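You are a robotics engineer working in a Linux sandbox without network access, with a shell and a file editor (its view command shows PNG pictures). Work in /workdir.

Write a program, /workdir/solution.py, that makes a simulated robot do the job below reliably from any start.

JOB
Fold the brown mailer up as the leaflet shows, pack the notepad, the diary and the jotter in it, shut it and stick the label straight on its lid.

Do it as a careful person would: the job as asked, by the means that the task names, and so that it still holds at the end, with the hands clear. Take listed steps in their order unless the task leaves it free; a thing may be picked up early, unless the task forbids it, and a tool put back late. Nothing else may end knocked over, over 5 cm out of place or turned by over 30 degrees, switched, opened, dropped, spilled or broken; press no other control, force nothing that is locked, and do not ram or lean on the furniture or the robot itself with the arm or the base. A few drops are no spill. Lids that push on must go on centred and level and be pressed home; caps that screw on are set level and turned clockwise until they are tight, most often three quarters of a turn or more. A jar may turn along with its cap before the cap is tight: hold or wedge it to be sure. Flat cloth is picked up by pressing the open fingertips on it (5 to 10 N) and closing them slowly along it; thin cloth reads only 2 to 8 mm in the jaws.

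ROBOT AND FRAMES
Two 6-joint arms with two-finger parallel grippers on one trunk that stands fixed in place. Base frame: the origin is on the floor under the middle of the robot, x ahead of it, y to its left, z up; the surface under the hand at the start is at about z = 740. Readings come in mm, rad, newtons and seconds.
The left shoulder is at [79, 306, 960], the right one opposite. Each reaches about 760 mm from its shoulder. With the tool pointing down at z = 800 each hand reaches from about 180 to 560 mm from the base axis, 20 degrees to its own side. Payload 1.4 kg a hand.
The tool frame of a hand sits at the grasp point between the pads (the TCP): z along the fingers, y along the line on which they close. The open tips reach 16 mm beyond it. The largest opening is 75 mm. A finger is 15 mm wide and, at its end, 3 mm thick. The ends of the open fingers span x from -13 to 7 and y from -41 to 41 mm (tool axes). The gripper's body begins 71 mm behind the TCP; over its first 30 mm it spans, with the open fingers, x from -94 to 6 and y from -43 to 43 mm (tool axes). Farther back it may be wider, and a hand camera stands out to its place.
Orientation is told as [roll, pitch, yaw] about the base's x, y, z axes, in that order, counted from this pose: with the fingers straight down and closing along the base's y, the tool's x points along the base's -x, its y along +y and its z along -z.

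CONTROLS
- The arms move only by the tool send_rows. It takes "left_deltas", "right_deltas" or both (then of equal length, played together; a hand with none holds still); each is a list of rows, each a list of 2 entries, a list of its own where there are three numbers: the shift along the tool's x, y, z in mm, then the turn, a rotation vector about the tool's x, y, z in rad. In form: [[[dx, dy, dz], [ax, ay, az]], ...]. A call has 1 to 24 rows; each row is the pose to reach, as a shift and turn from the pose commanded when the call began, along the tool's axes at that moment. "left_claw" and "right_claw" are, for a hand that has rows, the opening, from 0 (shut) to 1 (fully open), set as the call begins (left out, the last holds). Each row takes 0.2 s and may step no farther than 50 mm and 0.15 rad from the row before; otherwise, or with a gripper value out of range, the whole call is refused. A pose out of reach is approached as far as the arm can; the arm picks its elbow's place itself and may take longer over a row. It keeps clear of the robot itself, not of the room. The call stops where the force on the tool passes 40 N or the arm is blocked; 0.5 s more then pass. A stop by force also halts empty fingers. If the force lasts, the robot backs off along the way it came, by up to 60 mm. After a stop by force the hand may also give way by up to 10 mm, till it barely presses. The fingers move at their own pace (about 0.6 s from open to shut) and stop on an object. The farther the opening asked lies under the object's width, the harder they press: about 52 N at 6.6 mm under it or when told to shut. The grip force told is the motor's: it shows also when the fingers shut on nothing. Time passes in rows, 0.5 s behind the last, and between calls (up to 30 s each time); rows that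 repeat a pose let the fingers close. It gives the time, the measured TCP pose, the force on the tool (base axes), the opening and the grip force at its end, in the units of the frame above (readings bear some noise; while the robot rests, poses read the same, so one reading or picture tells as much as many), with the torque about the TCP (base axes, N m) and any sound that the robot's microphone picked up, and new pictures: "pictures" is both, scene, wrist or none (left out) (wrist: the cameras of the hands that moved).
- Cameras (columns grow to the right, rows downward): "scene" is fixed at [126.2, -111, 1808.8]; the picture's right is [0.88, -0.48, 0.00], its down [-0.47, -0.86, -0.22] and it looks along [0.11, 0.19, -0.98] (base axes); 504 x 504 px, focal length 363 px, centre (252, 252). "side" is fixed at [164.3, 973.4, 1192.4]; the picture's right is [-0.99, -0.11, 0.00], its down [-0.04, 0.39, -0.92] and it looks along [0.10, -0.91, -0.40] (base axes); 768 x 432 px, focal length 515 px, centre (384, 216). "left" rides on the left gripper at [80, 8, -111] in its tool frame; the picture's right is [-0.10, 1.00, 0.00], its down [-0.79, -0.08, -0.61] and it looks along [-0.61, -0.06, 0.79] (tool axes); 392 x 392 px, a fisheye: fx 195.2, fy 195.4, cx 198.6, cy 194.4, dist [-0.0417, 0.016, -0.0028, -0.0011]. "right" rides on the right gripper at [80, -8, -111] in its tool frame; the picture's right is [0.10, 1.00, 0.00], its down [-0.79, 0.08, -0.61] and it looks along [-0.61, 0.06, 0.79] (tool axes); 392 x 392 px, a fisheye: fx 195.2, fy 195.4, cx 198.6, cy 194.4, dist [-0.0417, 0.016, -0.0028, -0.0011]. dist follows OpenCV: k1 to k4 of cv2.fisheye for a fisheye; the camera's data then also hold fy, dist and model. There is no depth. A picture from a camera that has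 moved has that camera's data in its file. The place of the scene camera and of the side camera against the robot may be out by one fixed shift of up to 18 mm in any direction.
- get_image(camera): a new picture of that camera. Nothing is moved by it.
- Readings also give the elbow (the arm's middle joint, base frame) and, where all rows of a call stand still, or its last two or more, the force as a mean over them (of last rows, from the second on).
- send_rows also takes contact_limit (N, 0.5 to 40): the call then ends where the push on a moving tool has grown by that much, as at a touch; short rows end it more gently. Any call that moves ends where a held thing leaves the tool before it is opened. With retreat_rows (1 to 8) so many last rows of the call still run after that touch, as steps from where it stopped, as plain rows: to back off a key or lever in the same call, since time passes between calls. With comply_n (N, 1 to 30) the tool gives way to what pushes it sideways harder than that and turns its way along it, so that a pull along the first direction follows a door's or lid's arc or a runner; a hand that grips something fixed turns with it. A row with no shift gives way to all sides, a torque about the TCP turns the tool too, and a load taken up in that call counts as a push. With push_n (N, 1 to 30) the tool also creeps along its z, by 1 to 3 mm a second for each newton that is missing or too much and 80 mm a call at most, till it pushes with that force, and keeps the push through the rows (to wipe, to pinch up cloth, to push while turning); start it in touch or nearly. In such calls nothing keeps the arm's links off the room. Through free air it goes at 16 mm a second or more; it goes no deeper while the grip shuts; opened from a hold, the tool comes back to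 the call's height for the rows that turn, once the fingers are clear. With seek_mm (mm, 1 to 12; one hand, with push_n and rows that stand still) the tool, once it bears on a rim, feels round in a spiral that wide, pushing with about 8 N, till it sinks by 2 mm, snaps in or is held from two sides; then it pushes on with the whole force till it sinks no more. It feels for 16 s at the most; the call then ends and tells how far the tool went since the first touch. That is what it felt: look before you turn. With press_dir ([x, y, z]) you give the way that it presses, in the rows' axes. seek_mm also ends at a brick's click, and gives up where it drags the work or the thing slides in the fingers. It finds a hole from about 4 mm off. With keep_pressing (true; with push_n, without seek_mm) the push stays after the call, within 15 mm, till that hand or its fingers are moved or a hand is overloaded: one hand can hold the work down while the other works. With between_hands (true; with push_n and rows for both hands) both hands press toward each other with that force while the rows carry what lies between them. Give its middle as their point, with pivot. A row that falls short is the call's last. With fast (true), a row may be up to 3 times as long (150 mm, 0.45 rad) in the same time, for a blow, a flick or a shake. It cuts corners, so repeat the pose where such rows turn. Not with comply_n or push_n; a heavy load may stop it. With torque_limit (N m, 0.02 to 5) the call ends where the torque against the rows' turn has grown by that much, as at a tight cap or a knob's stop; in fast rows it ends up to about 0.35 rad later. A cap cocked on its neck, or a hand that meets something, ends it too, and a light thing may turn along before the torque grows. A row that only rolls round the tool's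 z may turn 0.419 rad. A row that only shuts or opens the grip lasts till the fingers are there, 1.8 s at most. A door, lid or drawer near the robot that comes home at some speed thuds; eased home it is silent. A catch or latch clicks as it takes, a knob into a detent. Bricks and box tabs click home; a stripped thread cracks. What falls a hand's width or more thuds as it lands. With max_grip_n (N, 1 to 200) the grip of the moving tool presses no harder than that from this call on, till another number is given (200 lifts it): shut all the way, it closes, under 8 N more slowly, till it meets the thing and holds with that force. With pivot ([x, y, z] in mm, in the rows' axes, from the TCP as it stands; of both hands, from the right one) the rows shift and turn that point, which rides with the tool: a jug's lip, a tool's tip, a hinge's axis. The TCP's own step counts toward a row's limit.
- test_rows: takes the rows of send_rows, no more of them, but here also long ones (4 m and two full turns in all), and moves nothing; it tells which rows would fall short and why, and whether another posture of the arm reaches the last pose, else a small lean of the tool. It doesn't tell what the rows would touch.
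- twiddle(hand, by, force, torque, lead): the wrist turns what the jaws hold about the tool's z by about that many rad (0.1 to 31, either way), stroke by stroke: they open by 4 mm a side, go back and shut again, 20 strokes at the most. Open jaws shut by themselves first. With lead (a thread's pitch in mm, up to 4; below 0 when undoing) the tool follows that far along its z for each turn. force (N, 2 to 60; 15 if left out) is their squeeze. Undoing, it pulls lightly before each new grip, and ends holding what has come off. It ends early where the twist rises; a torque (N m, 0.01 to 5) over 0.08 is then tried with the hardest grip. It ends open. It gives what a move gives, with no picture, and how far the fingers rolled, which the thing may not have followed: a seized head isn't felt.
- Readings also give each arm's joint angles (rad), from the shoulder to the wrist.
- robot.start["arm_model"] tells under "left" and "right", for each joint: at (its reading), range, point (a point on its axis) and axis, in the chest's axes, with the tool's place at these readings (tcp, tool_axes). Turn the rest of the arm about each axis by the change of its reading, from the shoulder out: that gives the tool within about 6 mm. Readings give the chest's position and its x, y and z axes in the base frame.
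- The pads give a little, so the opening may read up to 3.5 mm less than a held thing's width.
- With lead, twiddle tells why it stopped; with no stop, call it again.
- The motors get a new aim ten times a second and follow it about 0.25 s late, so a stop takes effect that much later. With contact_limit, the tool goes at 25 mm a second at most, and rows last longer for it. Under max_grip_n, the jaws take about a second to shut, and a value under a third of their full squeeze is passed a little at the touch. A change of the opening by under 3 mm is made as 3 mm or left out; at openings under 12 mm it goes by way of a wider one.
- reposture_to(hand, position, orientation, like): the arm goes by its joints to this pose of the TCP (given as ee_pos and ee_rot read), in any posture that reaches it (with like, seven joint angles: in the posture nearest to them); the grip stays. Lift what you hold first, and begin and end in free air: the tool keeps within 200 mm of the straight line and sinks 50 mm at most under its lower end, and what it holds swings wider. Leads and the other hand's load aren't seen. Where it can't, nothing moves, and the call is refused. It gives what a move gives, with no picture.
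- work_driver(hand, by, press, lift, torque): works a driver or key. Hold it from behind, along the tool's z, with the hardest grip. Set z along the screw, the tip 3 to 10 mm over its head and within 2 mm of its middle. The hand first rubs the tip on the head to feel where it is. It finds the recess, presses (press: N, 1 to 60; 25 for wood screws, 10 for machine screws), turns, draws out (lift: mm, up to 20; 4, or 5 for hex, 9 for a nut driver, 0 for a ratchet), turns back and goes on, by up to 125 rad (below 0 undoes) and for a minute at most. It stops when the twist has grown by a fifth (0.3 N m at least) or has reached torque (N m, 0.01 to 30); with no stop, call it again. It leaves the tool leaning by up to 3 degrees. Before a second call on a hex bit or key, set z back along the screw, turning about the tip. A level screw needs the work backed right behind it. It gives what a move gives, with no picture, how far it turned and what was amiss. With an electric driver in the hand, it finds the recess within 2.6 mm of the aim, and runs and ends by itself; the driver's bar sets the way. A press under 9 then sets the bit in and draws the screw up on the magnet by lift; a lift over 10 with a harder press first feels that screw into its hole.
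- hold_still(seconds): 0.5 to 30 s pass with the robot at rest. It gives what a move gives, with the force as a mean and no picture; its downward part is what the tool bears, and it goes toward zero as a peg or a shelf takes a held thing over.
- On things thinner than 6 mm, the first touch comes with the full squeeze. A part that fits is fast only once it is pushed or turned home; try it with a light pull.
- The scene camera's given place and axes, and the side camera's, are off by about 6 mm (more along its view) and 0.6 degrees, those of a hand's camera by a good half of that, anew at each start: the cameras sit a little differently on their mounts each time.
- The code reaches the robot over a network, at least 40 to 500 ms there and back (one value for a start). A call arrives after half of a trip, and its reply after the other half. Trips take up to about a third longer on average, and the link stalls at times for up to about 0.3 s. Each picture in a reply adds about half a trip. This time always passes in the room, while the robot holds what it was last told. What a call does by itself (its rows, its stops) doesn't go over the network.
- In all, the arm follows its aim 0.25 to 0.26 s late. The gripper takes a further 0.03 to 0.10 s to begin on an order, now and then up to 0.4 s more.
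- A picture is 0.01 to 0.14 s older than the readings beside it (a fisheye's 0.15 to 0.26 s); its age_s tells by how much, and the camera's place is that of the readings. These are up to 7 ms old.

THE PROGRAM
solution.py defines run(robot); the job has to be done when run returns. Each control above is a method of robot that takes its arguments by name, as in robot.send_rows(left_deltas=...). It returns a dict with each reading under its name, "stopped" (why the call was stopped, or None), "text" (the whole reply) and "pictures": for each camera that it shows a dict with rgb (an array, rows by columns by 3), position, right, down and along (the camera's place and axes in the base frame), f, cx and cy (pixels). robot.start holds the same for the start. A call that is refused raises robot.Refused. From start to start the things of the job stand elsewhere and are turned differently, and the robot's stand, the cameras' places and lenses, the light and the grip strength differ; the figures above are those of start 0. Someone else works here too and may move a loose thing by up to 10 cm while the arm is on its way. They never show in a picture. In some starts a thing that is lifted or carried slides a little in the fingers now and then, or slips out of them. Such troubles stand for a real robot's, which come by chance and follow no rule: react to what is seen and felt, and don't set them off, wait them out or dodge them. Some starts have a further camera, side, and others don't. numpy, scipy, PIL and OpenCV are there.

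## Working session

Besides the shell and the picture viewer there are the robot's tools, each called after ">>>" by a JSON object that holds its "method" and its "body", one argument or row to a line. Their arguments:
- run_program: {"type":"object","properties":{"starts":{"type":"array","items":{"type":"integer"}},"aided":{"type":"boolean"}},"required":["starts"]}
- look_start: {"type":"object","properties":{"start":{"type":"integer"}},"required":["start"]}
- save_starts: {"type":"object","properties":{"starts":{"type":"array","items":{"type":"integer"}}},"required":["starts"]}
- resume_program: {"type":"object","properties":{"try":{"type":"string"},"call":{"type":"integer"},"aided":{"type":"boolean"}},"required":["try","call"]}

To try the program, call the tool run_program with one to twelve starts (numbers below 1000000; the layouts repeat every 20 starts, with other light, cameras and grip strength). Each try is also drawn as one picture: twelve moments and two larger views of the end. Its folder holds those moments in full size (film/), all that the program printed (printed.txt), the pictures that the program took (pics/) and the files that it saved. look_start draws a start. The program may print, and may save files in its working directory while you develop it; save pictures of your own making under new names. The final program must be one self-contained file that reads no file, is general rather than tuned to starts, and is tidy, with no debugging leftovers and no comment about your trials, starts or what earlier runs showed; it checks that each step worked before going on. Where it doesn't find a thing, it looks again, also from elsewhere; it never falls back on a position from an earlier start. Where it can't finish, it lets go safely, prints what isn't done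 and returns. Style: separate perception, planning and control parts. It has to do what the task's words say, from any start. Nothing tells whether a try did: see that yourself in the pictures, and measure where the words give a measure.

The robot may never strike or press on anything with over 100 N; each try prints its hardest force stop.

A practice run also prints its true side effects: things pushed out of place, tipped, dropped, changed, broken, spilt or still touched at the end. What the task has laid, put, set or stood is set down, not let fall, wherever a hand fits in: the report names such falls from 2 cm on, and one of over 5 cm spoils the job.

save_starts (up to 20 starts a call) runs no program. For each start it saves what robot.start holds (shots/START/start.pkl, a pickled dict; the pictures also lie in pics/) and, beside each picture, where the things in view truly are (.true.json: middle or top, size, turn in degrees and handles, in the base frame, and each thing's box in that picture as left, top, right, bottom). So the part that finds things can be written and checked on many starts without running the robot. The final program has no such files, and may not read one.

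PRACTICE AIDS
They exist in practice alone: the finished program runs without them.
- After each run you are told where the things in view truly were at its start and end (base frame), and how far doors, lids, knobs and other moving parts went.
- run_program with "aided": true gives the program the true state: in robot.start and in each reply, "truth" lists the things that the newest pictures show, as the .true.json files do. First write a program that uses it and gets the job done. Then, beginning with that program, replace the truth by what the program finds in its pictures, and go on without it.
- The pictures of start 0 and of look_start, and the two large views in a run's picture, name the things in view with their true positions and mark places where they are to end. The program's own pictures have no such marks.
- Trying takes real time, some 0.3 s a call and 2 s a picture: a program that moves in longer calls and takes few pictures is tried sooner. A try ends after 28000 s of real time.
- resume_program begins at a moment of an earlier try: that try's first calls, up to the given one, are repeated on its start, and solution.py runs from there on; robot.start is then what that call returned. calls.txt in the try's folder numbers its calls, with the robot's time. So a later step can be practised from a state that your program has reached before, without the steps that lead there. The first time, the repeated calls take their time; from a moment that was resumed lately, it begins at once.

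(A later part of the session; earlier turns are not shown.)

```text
truly, parts that move: brown mailer left inner wall turns from 90 (shut) to 0 (open) degrees: 0 at the start, 0 to 109.2 on the way, 85.2 at the end; brown mailer left wall top turns from 90 (shut) to 0 (open) degrees: 0 at the start, 0 to 98.6 on the way, 94.1 at the end; brown mailer left front ear turns from 90 (shut) to 0 (open) degrees: -0 at the start, -78.8 to 168.1 on the way, 89.5 at the end; brown mailer left outer wall turns from 90 (shut) to 0 (open) degrees: -0 at the start, -0 to 90.5 on the way, 89.5 at the end; brown mailer left back ear turns from 90 (shut) to 0 (open) degrees: 0 at the start, 0 to 172 on the way, 89.5 at the end; brown mailer right inner wall turns from 90 (shut) to 0 (open) degrees: 0 at the start, 0 to 109.4 on the way, 91.1 at the end; brown mailer front wall turns from 90 (shut) to 0 (open) degrees: 0 at the start, 0 to 161.7 on the way, 89.2 at the end; brown mailer right wall top turns from 90 (shut) to 0 (open) degrees: 0 at the start, 0 to 98.3 on the way, 88.2 at the end
The mailer is folded, packed, shut and labelled.

start 204: the program ran to its end; ended at 759 s after 541 calls; force stops 0; side effects: none; picture: runs/168_start204/film.png
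truly, at the start (base frame, mm): brown mailer middle [401.0, 107.0, 741.0], turned -95.0 degrees; notepad middle [380.0, 444.0, 748.0], turned 79.0 degrees; brown mailer inside top [405.0, 107.0, 743.0], turned -95.0 degrees; diary middle [557.0, 352.0, 748.0], turned 38.0 degrees; jotter middle [635.0, 451.0, 748.0], turned 5.0 degrees; label middle [559.0, -234.0, 815.0], turned -109.0 degrees; brown mailer right front ear middle [304.0, -16.0, 741.0], turned to -0.0 degrees (shut 90.0, open 0.0); brown mailer front wall middle [314.0, 115.0, 741.0], turned to 0.0 degrees (shut 90.0, open 0.0); brown mailer right outer wall middle [390.0, -30.0, 741.0], turned to 0.0 degrees (shut 90.0, open 0.0); brown mailer right wall top middle [387.0, -62.0, 741.0], turned to 0.0 degrees (shut 90.0, open 0.0); brown mailer right inner wall middle [384.0, -94.0, 741.0], turned to 0.0 degrees (shut 90.0, open 0.0); brown mailer right back ear middle [477.0, -31.0, 741.0], turned to 0.0 degrees (shut 90.0, open 0.0); brown mailer back wall middle [489.0, 100.0, 741.0], turned to -0.0 degrees (shut 90.0, open 0.0); brown mailer left front ear middle [326.0, 245.0, 741.0], turned to -0.0 degrees (shut 90.0, open 0.0); brown mailer left outer wall middle [413.0, 244.0, 741.0], turned to 0.0 degrees (shut 90.0, open 0.0); brown mailer right lid wing middle [566.0, -26.0, 741.0], turned to 0.0 degrees (shut 90.0, open 0.0)
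truly, at the end (base frame, mm): brown mailer middle [357.0, 0.0, 741.0], turned -95.0 degrees; notepad middle [357.0, 0.0, 751.0], turned -95.0 degrees; brown mailer inside top [361.0, 0.0, 743.0], turned -95.0 degrees; diary middle [351.0, -2.0, 767.0], turned -93.0 degrees; jotter middle [355.0, 0.0, 783.0], turned -93.0 degrees; label middle [360.0, -22.0, 799.0], turned -95.0 degrees; brown mailer lid middle [357.0, 0.0, 797.0], turned to 91.0 degrees (shut 90.0, open 0.0); brown mailer right wall top middle [348.0, -105.0, 800.0], turned to 84.7 degrees (shut 90.0, open 0.0); brown mailer back wall middle [415.0, -5.0, 771.0], turned to 91.3 degrees (shut 90.0, open 0.0); brown mailer left wall top middle [366.0, 105.0, 800.0], turned to 86.4 degrees (shut 90.0, open 0.0); brown mailer right lid wing middle [349.0, -92.0, 776.0], turned to 103.2 degrees (shut 90.0, open 0.0); brown mailer tuck flap middle [301.0, 5.0, 769.0], turned to 88.6 degrees (shut 90.0, open 0.0); brown mailer front wall middle [298.0, 5.0, 770.0], turned to 89.1 degrees (shut 90.0, open 0.0); brown mailer right inner wall middle [349.0, -101.0, 772.0], turned to 94.6 degrees (shut 90.0, open 0.0); brown mailer right back ear middle [381.0, -107.0, 769.0], turned to 89.5 degrees (shut 90.0, open 0.0); brown mailer left lid wing middle [365.0, 92.0, 776.0], turned to 102.0 degrees (shut 90.0, open 0.0)
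truly, parts that move: brown mailer right front ear turns from 90 (shut) to 0 (open) degrees: -0 at the start, -78.8 to 172 on the way, 89.5 at the end; brown mailer front wall turns from 90 (shut) to 0 (open) degrees: 0 at the start, 0 to 161.7 on the way, 89.1 at the end; brown mailer right outer wall turns from 90 (shut) to 0 (open) degrees: 0 at the start, 0 to 90.5 on the way, 89.5 at the end; brown mailer right wall top turns from 90 (shut) to 0 (open) degrees: 0 at the start, 0 to 98.2 on the way, 84.7 at the end; brown mailer right inner wall turns from 90 (shut) to 0 (open) degrees: 0 at the start, 0 to 112.3 on the way, 94.6 at the end; brown mailer right back ear turns from 90 (shut) to 0 (open) degrees: 0 at the start, 0 to 172 on the way, 89.5 at the end; brown mailer back wall turns from 90 (shut) to 0 (open) degrees: -0 at the start, -0 to 92.2 on the way, 91.3 at the end; brown mailer left front ear turns from 90 (shut) to 0 (open) degrees: -0 at the start, -78.8 to 169.7 on the way, 89.5 at the end
The mailer is folded, packed, shut and labelled.

start 205: the program ran to its end; ended at 751 s after 471 calls; force stops 0; side effects: none; picture: runs/168_start205/film.png
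truly, at the start (base frame, mm): brown mailer middle [333.0, 7.0, 741.0], turned -97.0 degrees; notepad middle [252.0, 469.0, 748.0], turned 24.0 degrees; brown mailer inside top [337.0, 6.0, 743.0], turned -97.0 degrees; diary middle [395.0, 364.0, 748.0], turned 93.0 degrees; jotter middle [486.0, 336.0, 748.0], turned -78.0 degrees; label middle [294.0, -288.0, 815.0], turned -113.0 degrees; brown mailer front wall middle [245.0, 17.0, 741.0], turned to 0.0 degrees (shut 90.0, open 0.0); brown mailer right front ear middle [231.0, -113.0, 741.0], turned to -0.0 degrees (shut 90.0, open 0.0); brown mailer right outer wall middle [317.0, -130.0, 741.0], turned to -0.0 degrees (shut 90.0, open 0.0); brown mailer left inner wall middle [356.0, 207.0, 741.0], turned to -0.0 degrees (shut 90.0, open 0.0); brown mailer back wall middle [420.0, -4.0, 742.0], turned to 0.0 degrees (shut 90.0, open 0.0); brown mailer right wall top middle [313.0, -162.0, 741.0], turned to -0.0 degrees (shut 90.0, open 0.0); brown mailer left front ear middle [262.0, 147.0, 741.0], turned to -0.0 degrees (shut 90.0, open 0.0); brown mailer left wall top middle [353.0, 175.0, 741.0], turned to -0.0 degrees (shut 90.0, open 0.0); brown mailer left outer wall middle [349.0, 143.0, 741.0], turned to -0.0 degrees (shut 90.0, open 0.0); brown mailer right back ear middle [403.0, -134.0, 742.0], turned to -0.0 degrees (shut 90.0, open 0.0)
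truly, at the end (base frame, mm): brown mailer middle [343.0, 1.0, 741.0], turned -88.0 degrees; notepad middle [343.0, 1.0, 751.0], turned -89.0 degrees; brown mailer inside top [347.0, 1.0, 743.0], turned -88.0 degrees; diary middle [340.0, 1.0, 767.0], turned 92.0 degrees; jotter middle [342.0, 0.0, 783.0], turned -87.0 degrees; label middle [348.0, -20.0, 799.0], turned -88.0 degrees; brown mailer lid middle [344.0, 1.0, 797.0], turned to 91.1 degrees (shut 90.0, open 0.0); brown mailer back wall middle [402.0, 3.0, 771.0], turned to 91.2 degrees (shut 90.0, open 0.0); brown mailer right wall top middle [347.0, -104.0, 800.0], turned to 85.6 degrees (shut 90.0, open 0.0); brown mailer left wall top middle [340.0, 106.0, 800.0], turned to 87.1 degrees (shut 90.0, open 0.0); brown mailer right lid wing middle [346.0, -91.0, 776.0], turned to 103.2 degrees (shut 90.0, open 0.0); brown mailer left lid wing middle [341.0, 93.0, 776.0], turned to 102.2 degrees (shut 90.0, open 0.0); brown mailer tuck flap middle [287.0, -1.0, 769.0], turned to 88.5 degrees (shut 90.0, open 0.0); brown mailer front wall middle [284.0, -1.0, 770.0], turned to 89.2 degrees (shut 90.0, open 0.0); brown mailer right inner wall middle [347.0, -100.0, 772.0], turned to 93.7 degrees (shut 90.0, open 0.0); brown mailer right back ear middle [379.0, -103.0, 769.0], turned to 89.5 degrees (shut 90.0, open 0.0)
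truly, parts that move: brown mailer front wall turns from 90 (shut) to 0 (open) degrees: 0 at the start, 0 to 161.9 on the way, 89.2 at the end; brown mailer right front ear turns from 90 (shut) to 0 (open) degrees: -0 at the start, -78.8 to 172 on the way, 89.5 at the end; brown mailer right outer wall turns from 90 (shut) to 0 (open) degrees: -0 at the start, -0 to 90.5 on the way, 89.5 at the end; brown mailer left inner wall turns from 90 (shut) to 0 (open) degrees: -0 at the start, -0 to 111.2 on the way, 92.2 at the end; brown mailer back wall turns from 90 (shut) to 0 (open) degrees: 0 at the start, 0 to 92.3 on the way, 91.2 at the end; brown mailer right wall top turns from 90 (shut) to 0 (open) degrees: -0 at the start, -0 to 98.1 on the way, 85.6 at the end; brown mailer left front ear turns from 90 (shut) to 0 (open) degrees: -0 at the start, -78.8 to 167.1 on the way, 89.5 at the end; brown mailer left wall top turns from 90 (shut) to 0 (open) degrees: -0 at the start, -0 to 98.6 on the way, 87.1 at the end
The mailer is folded, packed, shut and labelled.

start 206: the program ran to its end; ended at 809 s after 513 calls; force stops 0; side effects: none; picture: runs/168_start206/film.png
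truly, at the start (base frame, mm): brown mailer middle [308.0, 43.0, 741.0], turned -94.0 degrees; notepad middle [228.0, 411.0, 748.0], turned -172.0 degrees; brown mailer inside top [312.0, 43.0, 743.0], turned -94.0 degrees; diary middle [419.0, 458.0, 748.0], turned -47.0 degrees; jotter middle [546.0, 340.0, 748.0], turned 119.0 degrees; label middle [406.0, -203.0, 815.0], turned -95.0 degrees; brown mailer left inner wall middle [321.0, 244.0, 741.0], turned to 0.0 degrees (shut 90.0, open 0.0); label feeder middle [444.0, -207.0, 777.0], turned -95.0 degrees; brown mailer left wall top middle [319.0, 212.0, 741.0], turned to 0.0 degrees (shut 90.0, open 0.0); brown mailer left outer wall middle [317.0, 180.0, 741.0], turned to 0.0 degrees (shut 90.0, open 0.0); brown mailer right inner wall middle [295.0, -158.0, 741.0], turned to 0.0 degrees (shut 90.0, open 0.0); brown mailer left front ear middle [230.0, 179.0, 741.0], turned to -0.0 degrees (shut 90.0, open 0.0); brown mailer left back ear middle [403.0, 168.0, 741.0], turned to 0.0 degrees (shut 90.0, open 0.0); brown mailer right wall top middle [297.0, -127.0, 741.0], turned to 0.0 degrees (shut 90.0, open 0.0); brown mailer right outer wall middle [299.0, -94.0, 741.0], turned to 0.0 degrees (shut 90.0, open 0.0); brown mailer right back ear middle [386.0, -93.0, 741.0], turned to 0.0 degrees (shut 90.0, open 0.0)
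truly, at the end (base frame, mm): brown mailer middle [343.0, 25.0, 741.0], turned -91.0 degrees; notepad middle [342.0, 20.0, 751.0], turned 89.0 degrees; brown mailer inside top [347.0, 25.0, 743.0], turned -91.0 degrees; diary middle [338.0, 23.0, 767.0], turned -91.0 degrees; jotter middle [338.0, 27.0, 783.0], turned 89.0 degrees; label middle [343.0, 3.0, 799.0], turned -92.0 degrees; brown mailer lid middle [343.0, 25.0, 797.0], turned to 91.0 degrees (shut 90.0, open 0.0); brown mailer right wall top middle [341.0, -80.0, 800.0], turned to 84.3 degrees (shut 90.0, open 0.0); brown mailer back wall middle [402.0, 24.0, 771.0], turned to 91.3 degrees (shut 90.0, open 0.0); brown mailer left wall top middle [345.0, 130.0, 800.0], turned to 82.6 degrees (shut 90.0, open 0.0); brown mailer right lid wing middle [341.0, -67.0, 776.0], turned to 103.2 degrees (shut 90.0, open 0.0); brown mailer right inner wall middle [341.0, -77.0, 772.0], turned to 95.0 degrees (shut 90.0, open 0.0); brown mailer tuck flap middle [287.0, 26.0, 769.0], turned to 88.5 degrees (shut 90.0, open 0.0); brown mailer front wall middle [284.0, 26.0, 770.0], turned to 89.2 degrees (shut 90.0, open 0.0); brown mailer right back ear middle [373.0, -81.0, 769.0], turned to 89.5 degrees (shut 90.0, open 0.0); brown mailer left lid wing middle [345.0, 117.0, 776.0], turned to 102.3 degrees (shut 90.0, open 0.0)
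truly, parts that move: brown mailer left inner wall turns from 90 (shut) to 0 (open) degrees: 0 at the start, 0 to 111.6 on the way, 96.6 at the end; brown mailer left wall top turns from 90 (shut) to 0 (open) degrees: 0 at the start, 0 to 98.6 on the way, 82.6 at the end; brown mailer left outer wall turns from 90 (shut) to 0 (open) degrees: 0 at the start, 0 to 90.5 on the way, 89.6 at the end; brown mailer right inner wall turns from 90 (shut) to 0 (open) degrees: 0 at the start, 0 to 110.3 on the way, 95 at the end; brown mailer left front ear turns from 90 (shut) to 0 (open) degrees: -0 at the start, -78.8 to 171.9 on the way, 89.5 at the end; brown mailer left back ear turns from 90 (shut) to 0 (open) degrees: 0 at the start, 0 to 172 on the way, 89.5 at the end; brown mailer right wall top turns from 90 (shut) to 0 (open) degrees: 0 at the start, 0 to 98.1 on the way, 84.3 at the end; brown mailer right outer wall turns from 90 (shut) to 0 (open) degrees: 0 at the start, 0 to 90.5 on the way, 89.5 at the end
The mailer is folded, packed, shut and labelled.

start 208: the program ran to its end; ended at 806 s after 529 calls; force stops 0; side effects: none; picture: runs/168_start208/film.png
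truly, at the start (base frame, mm): brown mailer middle [422.0, -48.0, 741.0], turned -117.0 degrees; notepad middle [329.0, 241.0, 748.0], turned -89.0 degrees; brown mailer inside top [426.0, -49.0, 743.0], turned -117.0 degrees; diary middle [505.0, 324.0, 748.0], turned 72.0 degrees; jotter middle [629.0, 169.0, 748.0], turned 8.0 degrees; label middle [554.0, -349.0, 815.0], turned -94.0 degrees; brown mailer left front ear middle [404.0, 108.0, 741.0], turned to -0.0 degrees (shut 90.0, open 0.0); brown mailer left wall top middle [499.0, 104.0, 741.0], turned to 0.0 degrees (shut 90.0, open 0.0); brown mailer left outer wall middle [484.0, 75.0, 741.0], turned to -0.0 degrees (shut 90.0, open 0.0); brown mailer left inner wall middle [513.0, 132.0, 741.0], turned to 0.0 degrees (shut 90.0, open 0.0); brown mailer front wall middle [344.0, -8.0, 741.0], turned to 0.0 degrees (shut 90.0, open 0.0); brown mailer left back ear middle [559.0, 30.0, 741.0], turned to 0.0 degrees (shut 90.0, open 0.0); brown mailer right inner wall middle [331.0, -227.0, 741.0], turned to 0.0 degrees (shut 90.0, open 0.0); brown mailer back wall middle [501.0, -87.0, 741.0], turned to -0.0 degrees (shut 90.0, open 0.0); brown mailer right wall top middle [345.0, -199.0, 741.0], turned to 0.0 degrees (shut 90.0, open 0.0); brown mailer right front ear middle [286.0, -125.0, 741.0], turned to -0.0 degrees (shut 90.0, open 0.0)
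truly, at the end (base frame, mm): brown mailer middle [335.0, -7.0, 741.0], turned -95.0 degrees; notepad middle [337.0, -8.0, 751.0], turned -94.0 degrees; brown mailer inside top [339.0, -7.0, 743.0], turned -95.0 degrees; diary middle [332.0, -10.0, 767.0], turned 86.0 degrees; jotter middle [334.0, -13.0, 783.0], turned -95.0 degrees; label middle [337.0, -29.0, 799.0], turned -94.0 degrees; brown mailer lid middle [335.0, -7.0, 797.0], turned to 91.4 degrees (shut 90.0, open 0.0); brown mailer back wall middle [393.0, -12.0, 771.0], turned to 90.9 degrees (shut 90.0, open 0.0); brown mailer right wall top middle [325.0, -112.0, 800.0], turned to 82.0 degrees (shut 90.0, open 0.0); brown mailer left wall top middle [345.0, 98.0, 800.0], turned to 87.4 degrees (shut 90.0, open 0.0); brown mailer right lid wing middle [326.0, -99.0, 776.0], turned to 103.2 degrees (shut 90.0, open 0.0); brown mailer tuck flap middle [279.0, -2.0, 769.0], turned to 88.2 degrees (shut 90.0, open 0.0); brown mailer left lid wing middle [344.0, 85.0, 776.0], turned to 102.3 degrees (shut 90.0, open 0.0); brown mailer front wall middle [276.0, -1.0, 770.0], turned to 89.4 degrees (shut 90.0, open 0.0); brown mailer right inner wall middle [325.0, -108.0, 772.0], turned to 97.3 degrees (shut 90.0, open 0.0); brown mailer right back ear middle [357.0, -115.0, 769.0], turned to 89.5 degrees (shut 90.0, open 0.0)
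truly, parts that move: brown mailer left front ear turns from 90 (shut) to 0 (open) degrees: -0 at the start, -78.9 to 164.6 on the way, 89.5 at the end; brown mailer left wall top turns from 90 (shut) to 0 (open) degrees: 0 at the start, 0 to 98.2 on the way, 87.4 at the end; brown mailer left outer wall turns from 90 (shut) to 0 (open) degrees: -0 at the start, -0 to 90.5 on the way, 89.5 at the end; brown mailer left inner wall turns from 90 (shut) to 0 (open) degrees: 0 at the start, 0 to 111.8 on the way, 91.8 at the end; brown mailer front wall turns from 90 (shut) to 0 (open) degrees: 0 at the start, 0 to 161.8 on the way, 89.4 at the end; brown mailer left back ear turns from 90 (shut) to 0 (open) degrees: 0 at the start, 0 to 172 on the way, 89.5 at the end; brown mailer right inner wall turns from 90 (shut) to 0 (open) degrees: 0 at the start, 0 to 112 on the way, 97.3 at the end; brown mailer back wall turns from 90 (shut) to 0 (open) degrees: -0 at the start, -0 to 92.3 on the way, 90.9 at the end
The mailer is folded, packed, shut and labelled.

start 209: the program ran to its end; ended at 763 s after 539 calls; force stops 0; side effects: none; picture: runs/168_start209/film.png
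truly, at the start (base frame, mm): brown mailer middle [421.0, -20.0, 741.0], turned -69.0 degrees; notepad middle [482.0, 272.0, 748.0], turned -30.0 degrees; brown mailer inside top [425.0, -19.0, 743.0], turned -69.0 degrees; diary middle [471.0, 402.0, 748.0], turned 72.0 degrees; jotter middle [633.0, 285.0, 748.0], turned 145.0 degrees; label middle [440.0, -356.0, 815.0], turned -63.0 degrees; brown mailer left inner wall middle [347.0, 167.0, 741.0], turned to 0.0 degrees (shut 90.0, open 0.0); brown mailer left wall top middle [359.0, 138.0, 741.0], turned to 0.0 degrees (shut 90.0, open 0.0); brown mailer front wall middle [339.0, -52.0, 741.0], turned to 0.0 degrees (shut 90.0, open 0.0); brown mailer left outer wall middle [371.0, 108.0, 741.0], turned to -0.0 degrees (shut 90.0, open 0.0); brown mailer left back ear middle [454.0, 133.0, 741.0], turned to 0.0 degrees (shut 90.0, open 0.0); brown mailer left front ear middle [292.0, 70.0, 741.0], turned to -0.0 degrees (shut 90.0, open 0.0); brown mailer right front ear middle [388.0, -174.0, 741.0], turned to -0.0 degrees (shut 90.0, open 0.0); brown mailer left lid wing middle [541.0, 154.0, 741.0], turned to 0.0 degrees (shut 90.0, open 0.0); brown mailer right outer wall middle [471.0, -148.0, 741.0], turned to -0.0 degrees (shut 90.0, open 0.0); brown mailer right wall top middle [483.0, -178.0, 741.0], turned to 0.0 degrees (shut 90.0, open 0.0)
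truly, at the end (base frame, mm): brown mailer middle [395.0, -56.0, 741.0], turned -92.0 degrees; notepad middle [395.0, -51.0, 751.0], turned -91.0 degrees; brown mailer inside top [399.0, -56.0, 743.0], turned -92.0 degrees; diary middle [394.0, -56.0, 767.0], turned -90.0 degrees; jotter middle [393.0, -57.0, 783.0], turned 90.0 degrees; label middle [391.0, -77.0, 799.0], turned -91.0 degrees; brown mailer lid middle [395.0, -56.0, 797.0], turned to 91.2 degrees (shut 90.0, open 0.0); brown mailer right wall top middle [392.0, -161.0, 800.0], turned to 81.5 degrees (shut 90.0, open 0.0); brown mailer back wall middle [453.0, -58.0, 771.0], turned to 91.1 degrees (shut 90.0, open 0.0); brown mailer left wall top middle [398.0, 49.0, 800.0], turned to 82.4 degrees (shut 90.0, open 0.0); brown mailer right lid wing middle [392.0, -148.0, 776.0], turned to 103.2 degrees (shut 90.0, open 0.0); brown mailer tuck flap middle [338.0, -54.0, 769.0], turned to 88.4 degrees (shut 90.0, open 0.0); brown mailer front wall middle [335.0, -54.0, 770.0], turned to 89.3 degrees (shut 90.0, open 0.0); brown mailer right inner wall middle [392.0, -157.0, 772.0], turned to 97.7 degrees (shut 90.0, open 0.0); brown mailer left lid wing middle [397.0, 37.0, 776.0], turned to 101.9 degrees (shut 90.0, open 0.0); brown mailer right back ear middle [424.0, -162.0, 769.0], turned to 89.5 degrees (shut 90.0, open 0.0)
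truly, parts that move: brown mailer left inner wall turns from 90 (shut) to 0 (open) degrees: 0 at the start, 0 to 107.6 on the way, 96.9 at the end; brown mailer left wall top turns from 90 (shut) to 0 (open) degrees: 0 at the start, 0 to 98 on the way, 82.4 at the end; brown mailer front wall turns from 90 (shut) to 0 (open) degrees: 0 at the start, 0 to 161.9 on the way, 89.3 at the end; brown mailer left outer wall turns from 90 (shut) to 0 (open) degrees: -0 at the start, -0 to 90.5 on the way, 89.6 at the end; brown mailer left back ear turns from 90 (shut) to 0 (open) degrees: 0 at the start, 0 to 171.9 on the way, 89.5 at the end; brown mailer left front ear turns from 90 (shut) to 0 (open) degrees: -0 at the start, -78.9 to 164.7 on the way, 89.5 at the end; brown mailer right front ear turns from 90 (shut) to 0 (open) degrees: -0 at the start, -78.9 to 171.6 on the way, 89.5 at the end; brown mailer left lid wing turns from 90 (shut) to 0 (open) degrees: 0 at the start, 0 to 172 on the way, 101.9 at the end
The mailer is folded, packed, shut and labelled.

start 214: the program ran to its end; ended at 858 s after 531 calls; force stops 0; side effects: none; picture: runs/168_start214/film.png
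truly, at the start (base frame, mm): brown mailer middle [360.0, 73.0, 741.0], turned -90.0 degrees; notepad middle [290.0, 380.0, 748.0], turned -83.0 degrees; brown mailer inside top [364.0, 72.0, 743.0], turned -90.0 degrees; diary middle [402.0, 365.0, 748.0], turned 111.0 degrees; jotter middle [539.0, 346.0, 748.0], turned -61.0 degrees; label middle [404.0, -226.0, 815.0], turned -97.0 degrees; brown mailer left inner wall middle [361.0, 274.0, 741.0], turned to 0.0 degrees (shut 90.0, open 0.0); brown mailer left wall top middle [361.0, 242.0, 741.0], turned to 0.0 degrees (shut 90.0, open 0.0); label feeder middle [442.0, -230.0, 777.0], turned -97.0 degrees; brown mailer left outer wall middle [361.0, 210.0, 741.0], turned to -0.0 degrees (shut 90.0, open 0.0); brown mailer left front ear middle [274.0, 204.0, 741.0], turned to -0.0 degrees (shut 90.0, open 0.0); brown mailer left back ear middle [447.0, 203.0, 741.0], turned to 0.0 degrees (shut 90.0, open 0.0); brown mailer right inner wall middle [359.0, -129.0, 741.0], turned to 0.0 degrees (shut 90.0, open 0.0); brown mailer right wall top middle [360.0, -97.0, 741.0], turned to 0.0 degrees (shut 90.0, open 0.0); brown mailer left lid wing middle [536.0, 190.0, 741.0], turned to 0.0 degrees (shut 90.0, open 0.0); brown mailer front wall middle [272.0, 73.0, 741.0], turned to 0.0 degrees (shut 90.0, open 0.0)
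truly, at the end (base frame, mm): brown mailer middle [331.0, -2.0, 741.0], turned -94.0 degrees; notepad middle [332.0, -2.0, 751.0], turned -92.0 degrees; brown mailer inside top [335.0, -2.0, 743.0], turned -94.0 degrees; diary middle [324.0, -6.0, 767.0], turned 89.0 degrees; jotter middle [329.0, -5.0, 783.0], turned -91.0 degrees; label middle [332.0, -23.0, 799.0], turned -94.0 degrees; brown mailer lid middle [331.0, -2.0, 797.0], turned to 91.3 degrees (shut 90.0, open 0.0); brown mailer right wall top middle [324.0, -107.0, 800.0], turned to 77.8 degrees (shut 90.0, open 0.0); brown mailer back wall middle [389.0, -6.0, 771.0], turned to 91.0 degrees (shut 90.0, open 0.0); brown mailer left wall top middle [337.0, 103.0, 800.0], turned to 81.9 degrees (shut 90.0, open 0.0); brown mailer right lid wing middle [325.0, -94.0, 776.0], turned to 103.2 degrees (shut 90.0, open 0.0); brown mailer tuck flap middle [274.0, 2.0, 769.0], turned to 88.3 degrees (shut 90.0, open 0.0); brown mailer right inner wall middle [324.0, -103.0, 772.0], turned to 101.3 degrees (shut 90.0, open 0.0); brown mailer front wall middle [271.0, 2.0, 770.0], turned to 89.4 degrees (shut 90.0, open 0.0); brown mailer left lid wing middle [337.0, 90.0, 776.0], turned to 102.5 degrees (shut 90.0, open 0.0); brown mailer right back ear middle [356.0, -109.0, 769.0], turned to 89.5 degrees (shut 90.0, open 0.0)
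truly, parts that move: brown mailer left inner wall turns from 90 (shut) to 0 (open) degrees: 0 at the start, 0 to 111 on the way, 97.4 at the end; brown mailer left wall top turns from 90 (shut) to 0 (open) degrees: 0 at the start, 0 to 98.7 on the way, 81.9 at the end; brown mailer left outer wall turns from 90 (shut) to 0 (open) degrees: -0 at the start, -0 to 90.5 on the way, 89.6 at the end; brown mailer left front ear turns from 90 (shut) to 0 (open) degrees: -0 at the start, -78.8 to 172 on the way, 89.5 at the end; brown mailer left back ear turns from 90 (shut) to 0 (open) degrees: 0 at the start, 0 to 171 on the way, 89.5 at the end; brown mailer right inner wall turns from 90 (shut) to 0 (open) degrees: 0 at the start, 0 to 104 on the way, 101.3 at the end; brown mailer right wall top turns from 90 (shut) to 0 (open) degrees: 0 at the start, 0 to 80.6 on the way, 77.8 at the end; brown mailer left lid wing turns from 90 (shut) to 0 (open) degrees: 0 at the start, 0 to 172 on the way, 102.5 at the end
The mailer is folded, packed, shut and labelled.

start 216: the program ran to its end; ended at 834 s after 576 calls; force stops 0; side effects: none; picture: runs/168_start216/film.png
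truly, at the start (base frame, mm): brown mailer middle [362.0, -131.0, 741.0], turned -80.0 degrees; notepad middle [423.0, 223.0, 748.0], turned 177.0 degrees; brown mailer inside top [366.0, -130.0, 743.0], turned -80.0 degrees; diary middle [475.0, 337.0, 748.0], turned 164.0 degrees; jotter middle [595.0, 145.0, 748.0], turned 168.0 degrees; label middle [398.0, -449.0, 815.0], turned -62.0 degrees; brown mailer front wall middle [276.0, -146.0, 741.0], turned to 0.0 degrees (shut 90.0, open 0.0); brown mailer left front ear middle [254.0, -17.0, 741.0], turned to -0.0 degrees (shut 90.0, open 0.0); brown mailer left outer wall middle [338.0, 5.0, 741.0], turned to 0.0 degrees (shut 90.0, open 0.0); brown mailer back wall middle [449.0, -115.0, 741.0], turned to -0.0 degrees (shut 90.0, open 0.0); brown mailer right front ear middle [301.0, -275.0, 741.0], turned to -0.0 degrees (shut 90.0, open 0.0); brown mailer right outer wall middle [387.0, -266.0, 741.0], turned to 0.0 degrees (shut 90.0, open 0.0); brown mailer left wall top middle [332.0, 36.0, 741.0], turned to 0.0 degrees (shut 90.0, open 0.0); brown mailer left back ear middle [424.0, 14.0, 741.0], turned to 0.0 degrees (shut 90.0, open 0.0); brown mailer right wall top middle [393.0, -298.0, 741.0], turned to 0.0 degrees (shut 90.0, open 0.0); brown mailer left inner wall middle [326.0, 68.0, 741.0], turned to 0.0 degrees (shut 90.0, open 0.0)
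truly, at the end (base frame, mm): brown mailer middle [433.0, -5.0, 741.0], turned -89.0 degrees; notepad middle [434.0, -15.0, 751.0], turned 90.0 degrees; brown mailer inside top [437.0, -5.0, 743.0], turned -89.0 degrees; diary middle [431.0, -9.0, 767.0], turned 92.0 degrees; jotter middle [431.0, -11.0, 783.0], turned 92.0 degrees; label middle [434.0, -27.0, 799.0], turned -90.0 degrees; brown mailer lid middle [434.0, -5.0, 797.0], turned to 91.1 degrees (shut 90.0, open 0.0); brown mailer right wall top middle [435.0, -110.0, 800.0], turned to 83.3 degrees (shut 90.0, open 0.0); brown mailer back wall middle [492.0, -4.0, 771.0], turned to 91.2 degrees (shut 90.0, open 0.0); brown mailer left wall top middle [432.0, 100.0, 800.0], turned to 90.1 degrees (shut 90.0, open 0.0); brown mailer right lid wing middle [434.0, -97.0, 776.0], turned to 103.2 degrees (shut 90.0, open 0.0); brown mailer tuck flap middle [377.0, -6.0, 769.0], turned to 88.5 degrees (shut 90.0, open 0.0); brown mailer right inner wall middle [435.0, -107.0, 772.0], turned to 96.0 degrees (shut 90.0, open 0.0); brown mailer front wall middle [374.0, -6.0, 770.0], turned to 89.2 degrees (shut 90.0, open 0.0); brown mailer right back ear middle [467.0, -110.0, 769.0], turned to 89.5 degrees (shut 90.0, open 0.0); brown mailer left lid wing middle [432.0, 88.0, 776.0], turned to 101.8 degrees (shut 90.0, open 0.0)
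truly, parts that move: brown mailer front wall turns from 90 (shut) to 0 (open) degrees: 0 at the start, 0 to 162 on the way, 89.2 at the end; brown mailer left front ear turns from 90 (shut) to 0 (open) degrees: -0 at the start, -78.8 to 164.6 on the way, 89.5 at the end; brown mailer left outer wall turns from 90 (shut) to 0 (open) degrees: 0 at the start, 0 to 90.5 on the way, 89.5 at the end; brown mailer back wall turns from 90 (shut) to 0 (open) degrees: -0 at the start, -0 to 92.3 on the way, 91.2 at the end; brown mailer right front ear turns from 90 (shut) to 0 (open) degrees: -0 at the start, -78.8 to 166.4 on the way, 89.5 at the end; brown mailer right outer wall turns from 90 (shut) to 0 (open) degrees: 0 at the start, 0 to 90.5 on the way, 89.6 at the end; brown mailer left wall top turns from 90 (shut) to 0 (open) degrees: 0 at the start, 0 to 98.5 on the way, 90.1 at the end; brown mailer left back ear turns from 90 (shut) to 0 (open) degrees: 0 at the start, 0 to 172 on the way, 89.5 at the end
The mailer is folded, packed, shut and labelled.

start 217: the program ran to its end; ended at 974 s after 586 calls; force stops 0; side effects: none; picture: runs/168_start217/film.png
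truly, at the start (base frame, mm): brown mailer middle [413.0, 83.0, 741.0], turned -108.0 degrees; notepad middle [314.0, 399.0, 748.0], turned 102.0 degrees; brown mailer inside top [416.0, 82.0, 743.0], turned -108.0 degrees; diary middle [488.0, 427.0, 748.0], turned 89.0 degrees; jotter middle [627.0, 350.0, 748.0], turned -63.0 degrees; label middle [421.0, -219.0, 815.0], turned -97.0 degrees; brown mailer right front ear middle [290.0, -15.0, 741.0], turned to -0.0 degrees (shut 90.0, open 0.0); brown mailer right outer wall middle [370.0, -47.0, 741.0], turned to 0.0 degrees (shut 90.0, open 0.0); brown mailer right wall top middle [361.0, -78.0, 741.0], turned to 0.0 degrees (shut 90.0, open 0.0); brown mailer right inner wall middle [351.0, -108.0, 741.0], turned to 0.0 degrees (shut 90.0, open 0.0); brown mailer front wall middle [329.0, 110.0, 741.0], turned to 0.0 degrees (shut 90.0, open 0.0); brown mailer left front ear middle [370.0, 235.0, 741.0], turned to -0.0 degrees (shut 90.0, open 0.0); brown mailer right back ear middle [455.0, -68.0, 741.0], turned to 0.0 degrees (shut 90.0, open 0.0); brown mailer back wall middle [497.0, 56.0, 741.0], turned to -0.0 degrees (shut 90.0, open 0.0); brown mailer left wall top middle [465.0, 245.0, 741.0], turned to 0.0 degrees (shut 90.0, open 0.0); brown mailer left outer wall middle [455.0, 214.0, 741.0], turned to 0.0 degrees (shut 90.0, open 0.0)
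truly, at the end (base frame, mm): brown mailer middle [353.0, 10.0, 741.0], turned -95.0 degrees; notepad middle [352.0, 6.0, 751.0], turned 84.0 degrees; brown mailer inside top [357.0, 10.0, 743.0], turned -95.0 degrees; diary middle [347.0, 7.0, 767.0], turned 86.0 degrees; jotter middle [350.0, 8.0, 783.0], turned -94.0 degrees; label middle [353.0, -13.0, 799.0], turned -94.0 degrees; brown mailer lid middle [353.0, 10.0, 797.0], turned to 91.1 degrees (shut 90.0, open 0.0); brown mailer right wall top middle [344.0, -95.0, 801.0], turned to 72.2 degrees (shut 90.0, open 0.0); brown mailer back wall middle [411.0, 5.0, 771.0], turned to 91.2 degrees (shut 90.0, open 0.0); brown mailer right lid wing middle [345.0, -82.0, 776.0], turned to 103.2 degrees (shut 90.0, open 0.0); brown mailer left wall top middle [361.0, 115.0, 800.0], turned to 84.8 degrees (shut 90.0, open 0.0); brown mailer right inner wall middle [344.0, -91.0, 773.0], turned to 106.8 degrees (shut 90.0, open 0.0); brown mailer tuck flap middle [297.0, 15.0, 769.0], turned to 88.4 degrees (shut 90.0, open 0.0); brown mailer front wall middle [294.0, 15.0, 770.0], turned to 89.3 degrees (shut 90.0, open 0.0); brown mailer right back ear middle [376.0, -97.0, 769.0], turned to 89.6 degrees (shut 90.0, open 0.0); brown mailer right outer wall middle [344.0, -98.0, 771.0], turned to 89.8 degrees (shut 90.0, open 0.0)
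truly, parts that move: brown mailer right front ear turns from 90 (shut) to 0 (open) degrees: -0 at the start, -0 to 89.6 on the way, 89.6 at the end; brown mailer right outer wall turns from 90 (shut) to 0 (open) degrees: 0 at the start, 0 to 89.8 on the way, 89.8 at the end; brown mailer right wall top turns from 90 (shut) to 0 (open) degrees: 0 at the start, 0 to 73.1 on the way, 72.2 at the end; brown mailer right inner wall turns from 90 (shut) to 0 (open) degrees: 0 at the start, 0 to 106.8 on the way, 106.8 at the end; brown mailer front wall turns from 90 (shut) to 0 (open) degrees: 0 at the start, 0 to 89.5 on the way, 89.3 at the end; brown mailer left front ear turns from 90 (shut) to 0 (open) degrees: -0 at the start, -0 to 90 on the way, 89.5 at the end; brown mailer right back ear turns from 90 (shut) to 0 (open) degrees: 0 at the start, 0 to 89.6 on the way, 89.6 at the end; brown mailer back wall turns from 90 (shut) to 0 (open) degrees: -0 at the start, -0 to 91.2 on the way, 91.2 at the end
The mailer is folded, packed, shut and labelled.

start 218: the program ran to its end; ended at 749 s after 517 calls; force stops 0; side effects: none; picture: runs/168_start218/film.png
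truly, at the start (base frame, mm): brown mailer middle [407.0, -66.0, 741.0], turned -60.0 degrees; notepad middle [336.0, 329.0, 748.0], turned -76.0 degrees; brown mailer inside top [410.0, -64.0, 743.0], turned -60.0 degrees; diary middle [506.0, 238.0, 748.0], turned -119.0 degrees; jotter middle [491.0, 373.0, 748.0], turned 60.0 degrees; label middle [604.0, -322.0, 815.0], turned -59.0 degrees; brown mailer right front ear middle [397.0, -223.0, 741.0], turned to -0.0 degrees (shut 90.0, open 0.0); brown mailer right inner wall middle [507.0, -241.0, 741.0], turned to 0.0 degrees (shut 90.0, open 0.0); brown mailer right wall top middle [491.0, -213.0, 741.0], turned to 0.0 degrees (shut 90.0, open 0.0); brown mailer right outer wall middle [475.0, -185.0, 741.0], turned to 0.0 degrees (shut 90.0, open 0.0); brown mailer front wall middle [331.0, -109.0, 741.0], turned to 0.0 degrees (shut 90.0, open 0.0); label feeder middle [637.0, -303.0, 777.0], turned -59.0 degrees
truly, at the end (base frame, mm): brown mailer middle [349.0, -8.0, 741.0], turned -91.0 degrees; notepad middle [348.0, -12.0, 751.0], turned -89.0 degrees; brown mailer inside top [353.0, -8.0, 743.0], turned -91.0 degrees; diary middle [349.0, -14.0, 767.0], turned 91.0 degrees; jotter middle [349.0, -11.0, 783.0], turned -89.0 degrees; label middle [351.0, -29.0, 799.0], turned -91.0 degrees; brown mailer lid middle [349.0, -8.0, 797.0], turned to 91.0 degrees (shut 90.0, open 0.0); brown mailer right wall top middle [347.0, -113.0, 800.0], turned to 81.4 degrees (shut 90.0, open 0.0); brown mailer back wall middle [407.0, -9.0, 771.0], turned to 91.3 degrees (shut 90.0, open 0.0); brown mailer right lid wing middle [347.0, -100.0, 776.0], turned to 103.2 degrees (shut 90.0, open 0.0); brown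 mailer left wall top middle [350.0, 98.0, 799.0], turned to 91.8 degrees (shut 90.0, open 0.0); brown mailer right inner wall middle [347.0, -109.0, 772.0], turned to 97.9 degrees (shut 90.0, open 0.0); brown mailer right back ear middle [379.0, -113.0, 769.0], turned to 89.5 degrees (shut 90.0, open 0.0); brown mailer tuck flap middle [292.0, -7.0, 769.0], turned to 88.6 degrees (shut 90.0, open 0.0); brown mailer front wall middle [289.0, -7.0, 770.0], turned to 89.1 degrees (shut 90.0, open 0.0); brown mailer right outer wall middle [347.0, -116.0, 771.0], turned to 89.6 degrees (shut 90.0, open 0.0)
truly, parts that move: brown mailer right front ear turns from 90 (shut) to 0 (open) degrees: -0 at the start, -78.9 to 172 on the way, 89.5 at the end; brown mailer right inner wall turns from 90 (shut) to 0 (open) degrees: 0 at the start, 0 to 111.4 on the way, 97.9 at the end; brown mailer right wall top turns from 90 (shut) to 0 (open) degrees: 0 at the start, 0 to 98.1 on the way, 81.4 at the end; brown mailer right outer wall turns from 90 (shut) to 0 (open) degrees: 0 at the start, 0 to 90.5 on the way, 89.6 at the end; brown mailer front wall turns from 90 (shut) to 0 (open) degrees: 0 at the start, 0 to 161.9 on the way, 89.1 at the end; brown mailer left inner wall turns from 90 (shut) to 0 (open) degrees: 0 at the start, 0 to 111.2 on the way, 87.4 at the end; brown mailer left wall top turns from 90 (shut) to 0 (open) degrees: 0 at the start, 0 to 98.3 on the way, 91.8 at the end; brown mailer left back ear turns from 90 (shut) to 0 (open) degrees: 0 at the start, 0 to 172 on the way, 89.5 at the end
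The mailer is folded, packed, shut and labelled.
```

```bash
cd /workdir && cp solution.py final_168.py; ls runs/168_start217 | head; head -5 runs/168_start217/calls.txt | cut -c1-200; grep -c "" runs/168_start217/calls.txt; grep -il click runs/168_start217/* 2>/dev/null; for s in 201 202 203 204 205 206 208 209 214 216 217 218; do echo -n "$s:$(grep -c -i click runs/168_start$s/calls.txt) "; done; sed -n '240,330p' runs/168_start217/calls.txt | awk '{printf "%s ", $0; if (NR%3==0) print ""}' | cut -c1-200 | head -32
```

```text
calls.txt
film
film.png
pics
printed.txt
solution.py
1 2.7 s send_rows
2 3.0 s get_image
3 3.3 s get_image
4 3.7 s get_image
5 6.8 s send_rows
586
runs/168_start217/solution.py
201:0 202:0 203:0 204:0 205:0 206:0 208:0 209:0 214:0 216:0 217:0 218:0 240 442.3 s get_image 241 445.9 s send_rows 242 449.8 s send_rows 
243 452.8 s send_rows 244 453.1 s get_image 245 453.5 s get_image 
246 453.9 s get_image 247 457.9 s send_rows 248 459.7 s send_rows 
249 462.6 s send_rows 250 464.7 s send_rows 251 465.0 s get_image 
252 465.3 s get_image 253 465.7 s get_image 254 468.6 s send_rows 
255 472.9 s send_rows 256 473.2 s get_image 257 473.5 s get_image 
258 473.9 s get_image 259 476.0 s send_rows 260 479.6 s send_rows 
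261 482.5 s send_rows 262 482.7 s get_image 263 483.1 s get_image 
264 483.4 s get_image 265 486.9 s send_rows 266 490.8 s send_rows 
267 493.8 s send_rows 268 494.1 s get_image 269 494.5 s get_image 
270 494.9 s get_image 271 496.7 s send_rows 272 499.8 s send_rows 
273 501.2 s send_rows 274 503.0 s send_rows 275 505.4 s send_rows 
276 507.8 s send_rows 277 510.8 s send_rows 278 511.1 s get_image 
279 511.5 s get_image 280 511.8 s get_image 281 514.5 s send_rows 
282 516.0 s send_rows 283 517.8 s send_rows 284 519.7 s send_rows 
285 521.9 s send_rows 286 523.9 s send_rows 287 525.2 s send_rows 
288 527.7 s send_rows 289 528.0 s get_image 290 528.3 s get_image 
291 528.7 s get_image 292 531.6 s send_rows 293 533.3 s send_rows 
294 536.8 s send_rows 295 539.0 s send_rows 296 541.5 s send_rows 
297 541.8 s get_image 298 542.2 s get_image 299 542.7 s get_image 
300 544.3 s send_rows 301 547.1 s send_rows 302 549.2 s send_rows 
303 549.5 s get_image 304 549.8 s get_image 305 550.2 s get_image 
306 551.4 s send_rows 307 553.1 s send_rows 308 554.5 s send_rows 
309 557.9 s send_rows 310 559.9 s send_rows 311 562.2 s send_rows 
312 564.0 s send_rows 313 565.8 s send_rows 314 567.8 s send_rows 
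315 569.4 s send_rows 316 571.1 s send_rows 317 572.7 s send_rows 
318 575.3 s send_rows 319 576.8 s send_rows 320 580.9 s send_rows 
321 581.1 s get_image 322 581.5 s get_image 323 581.9 s get_image 
324 583.6 s send_rows 325 585.1 s send_rows 326 586.4 s send_rows 
327 588.1 s send_rows 328 589.0 s send_rows 329 592.1 s send_rows 
330 593.4 s send_rows 
```

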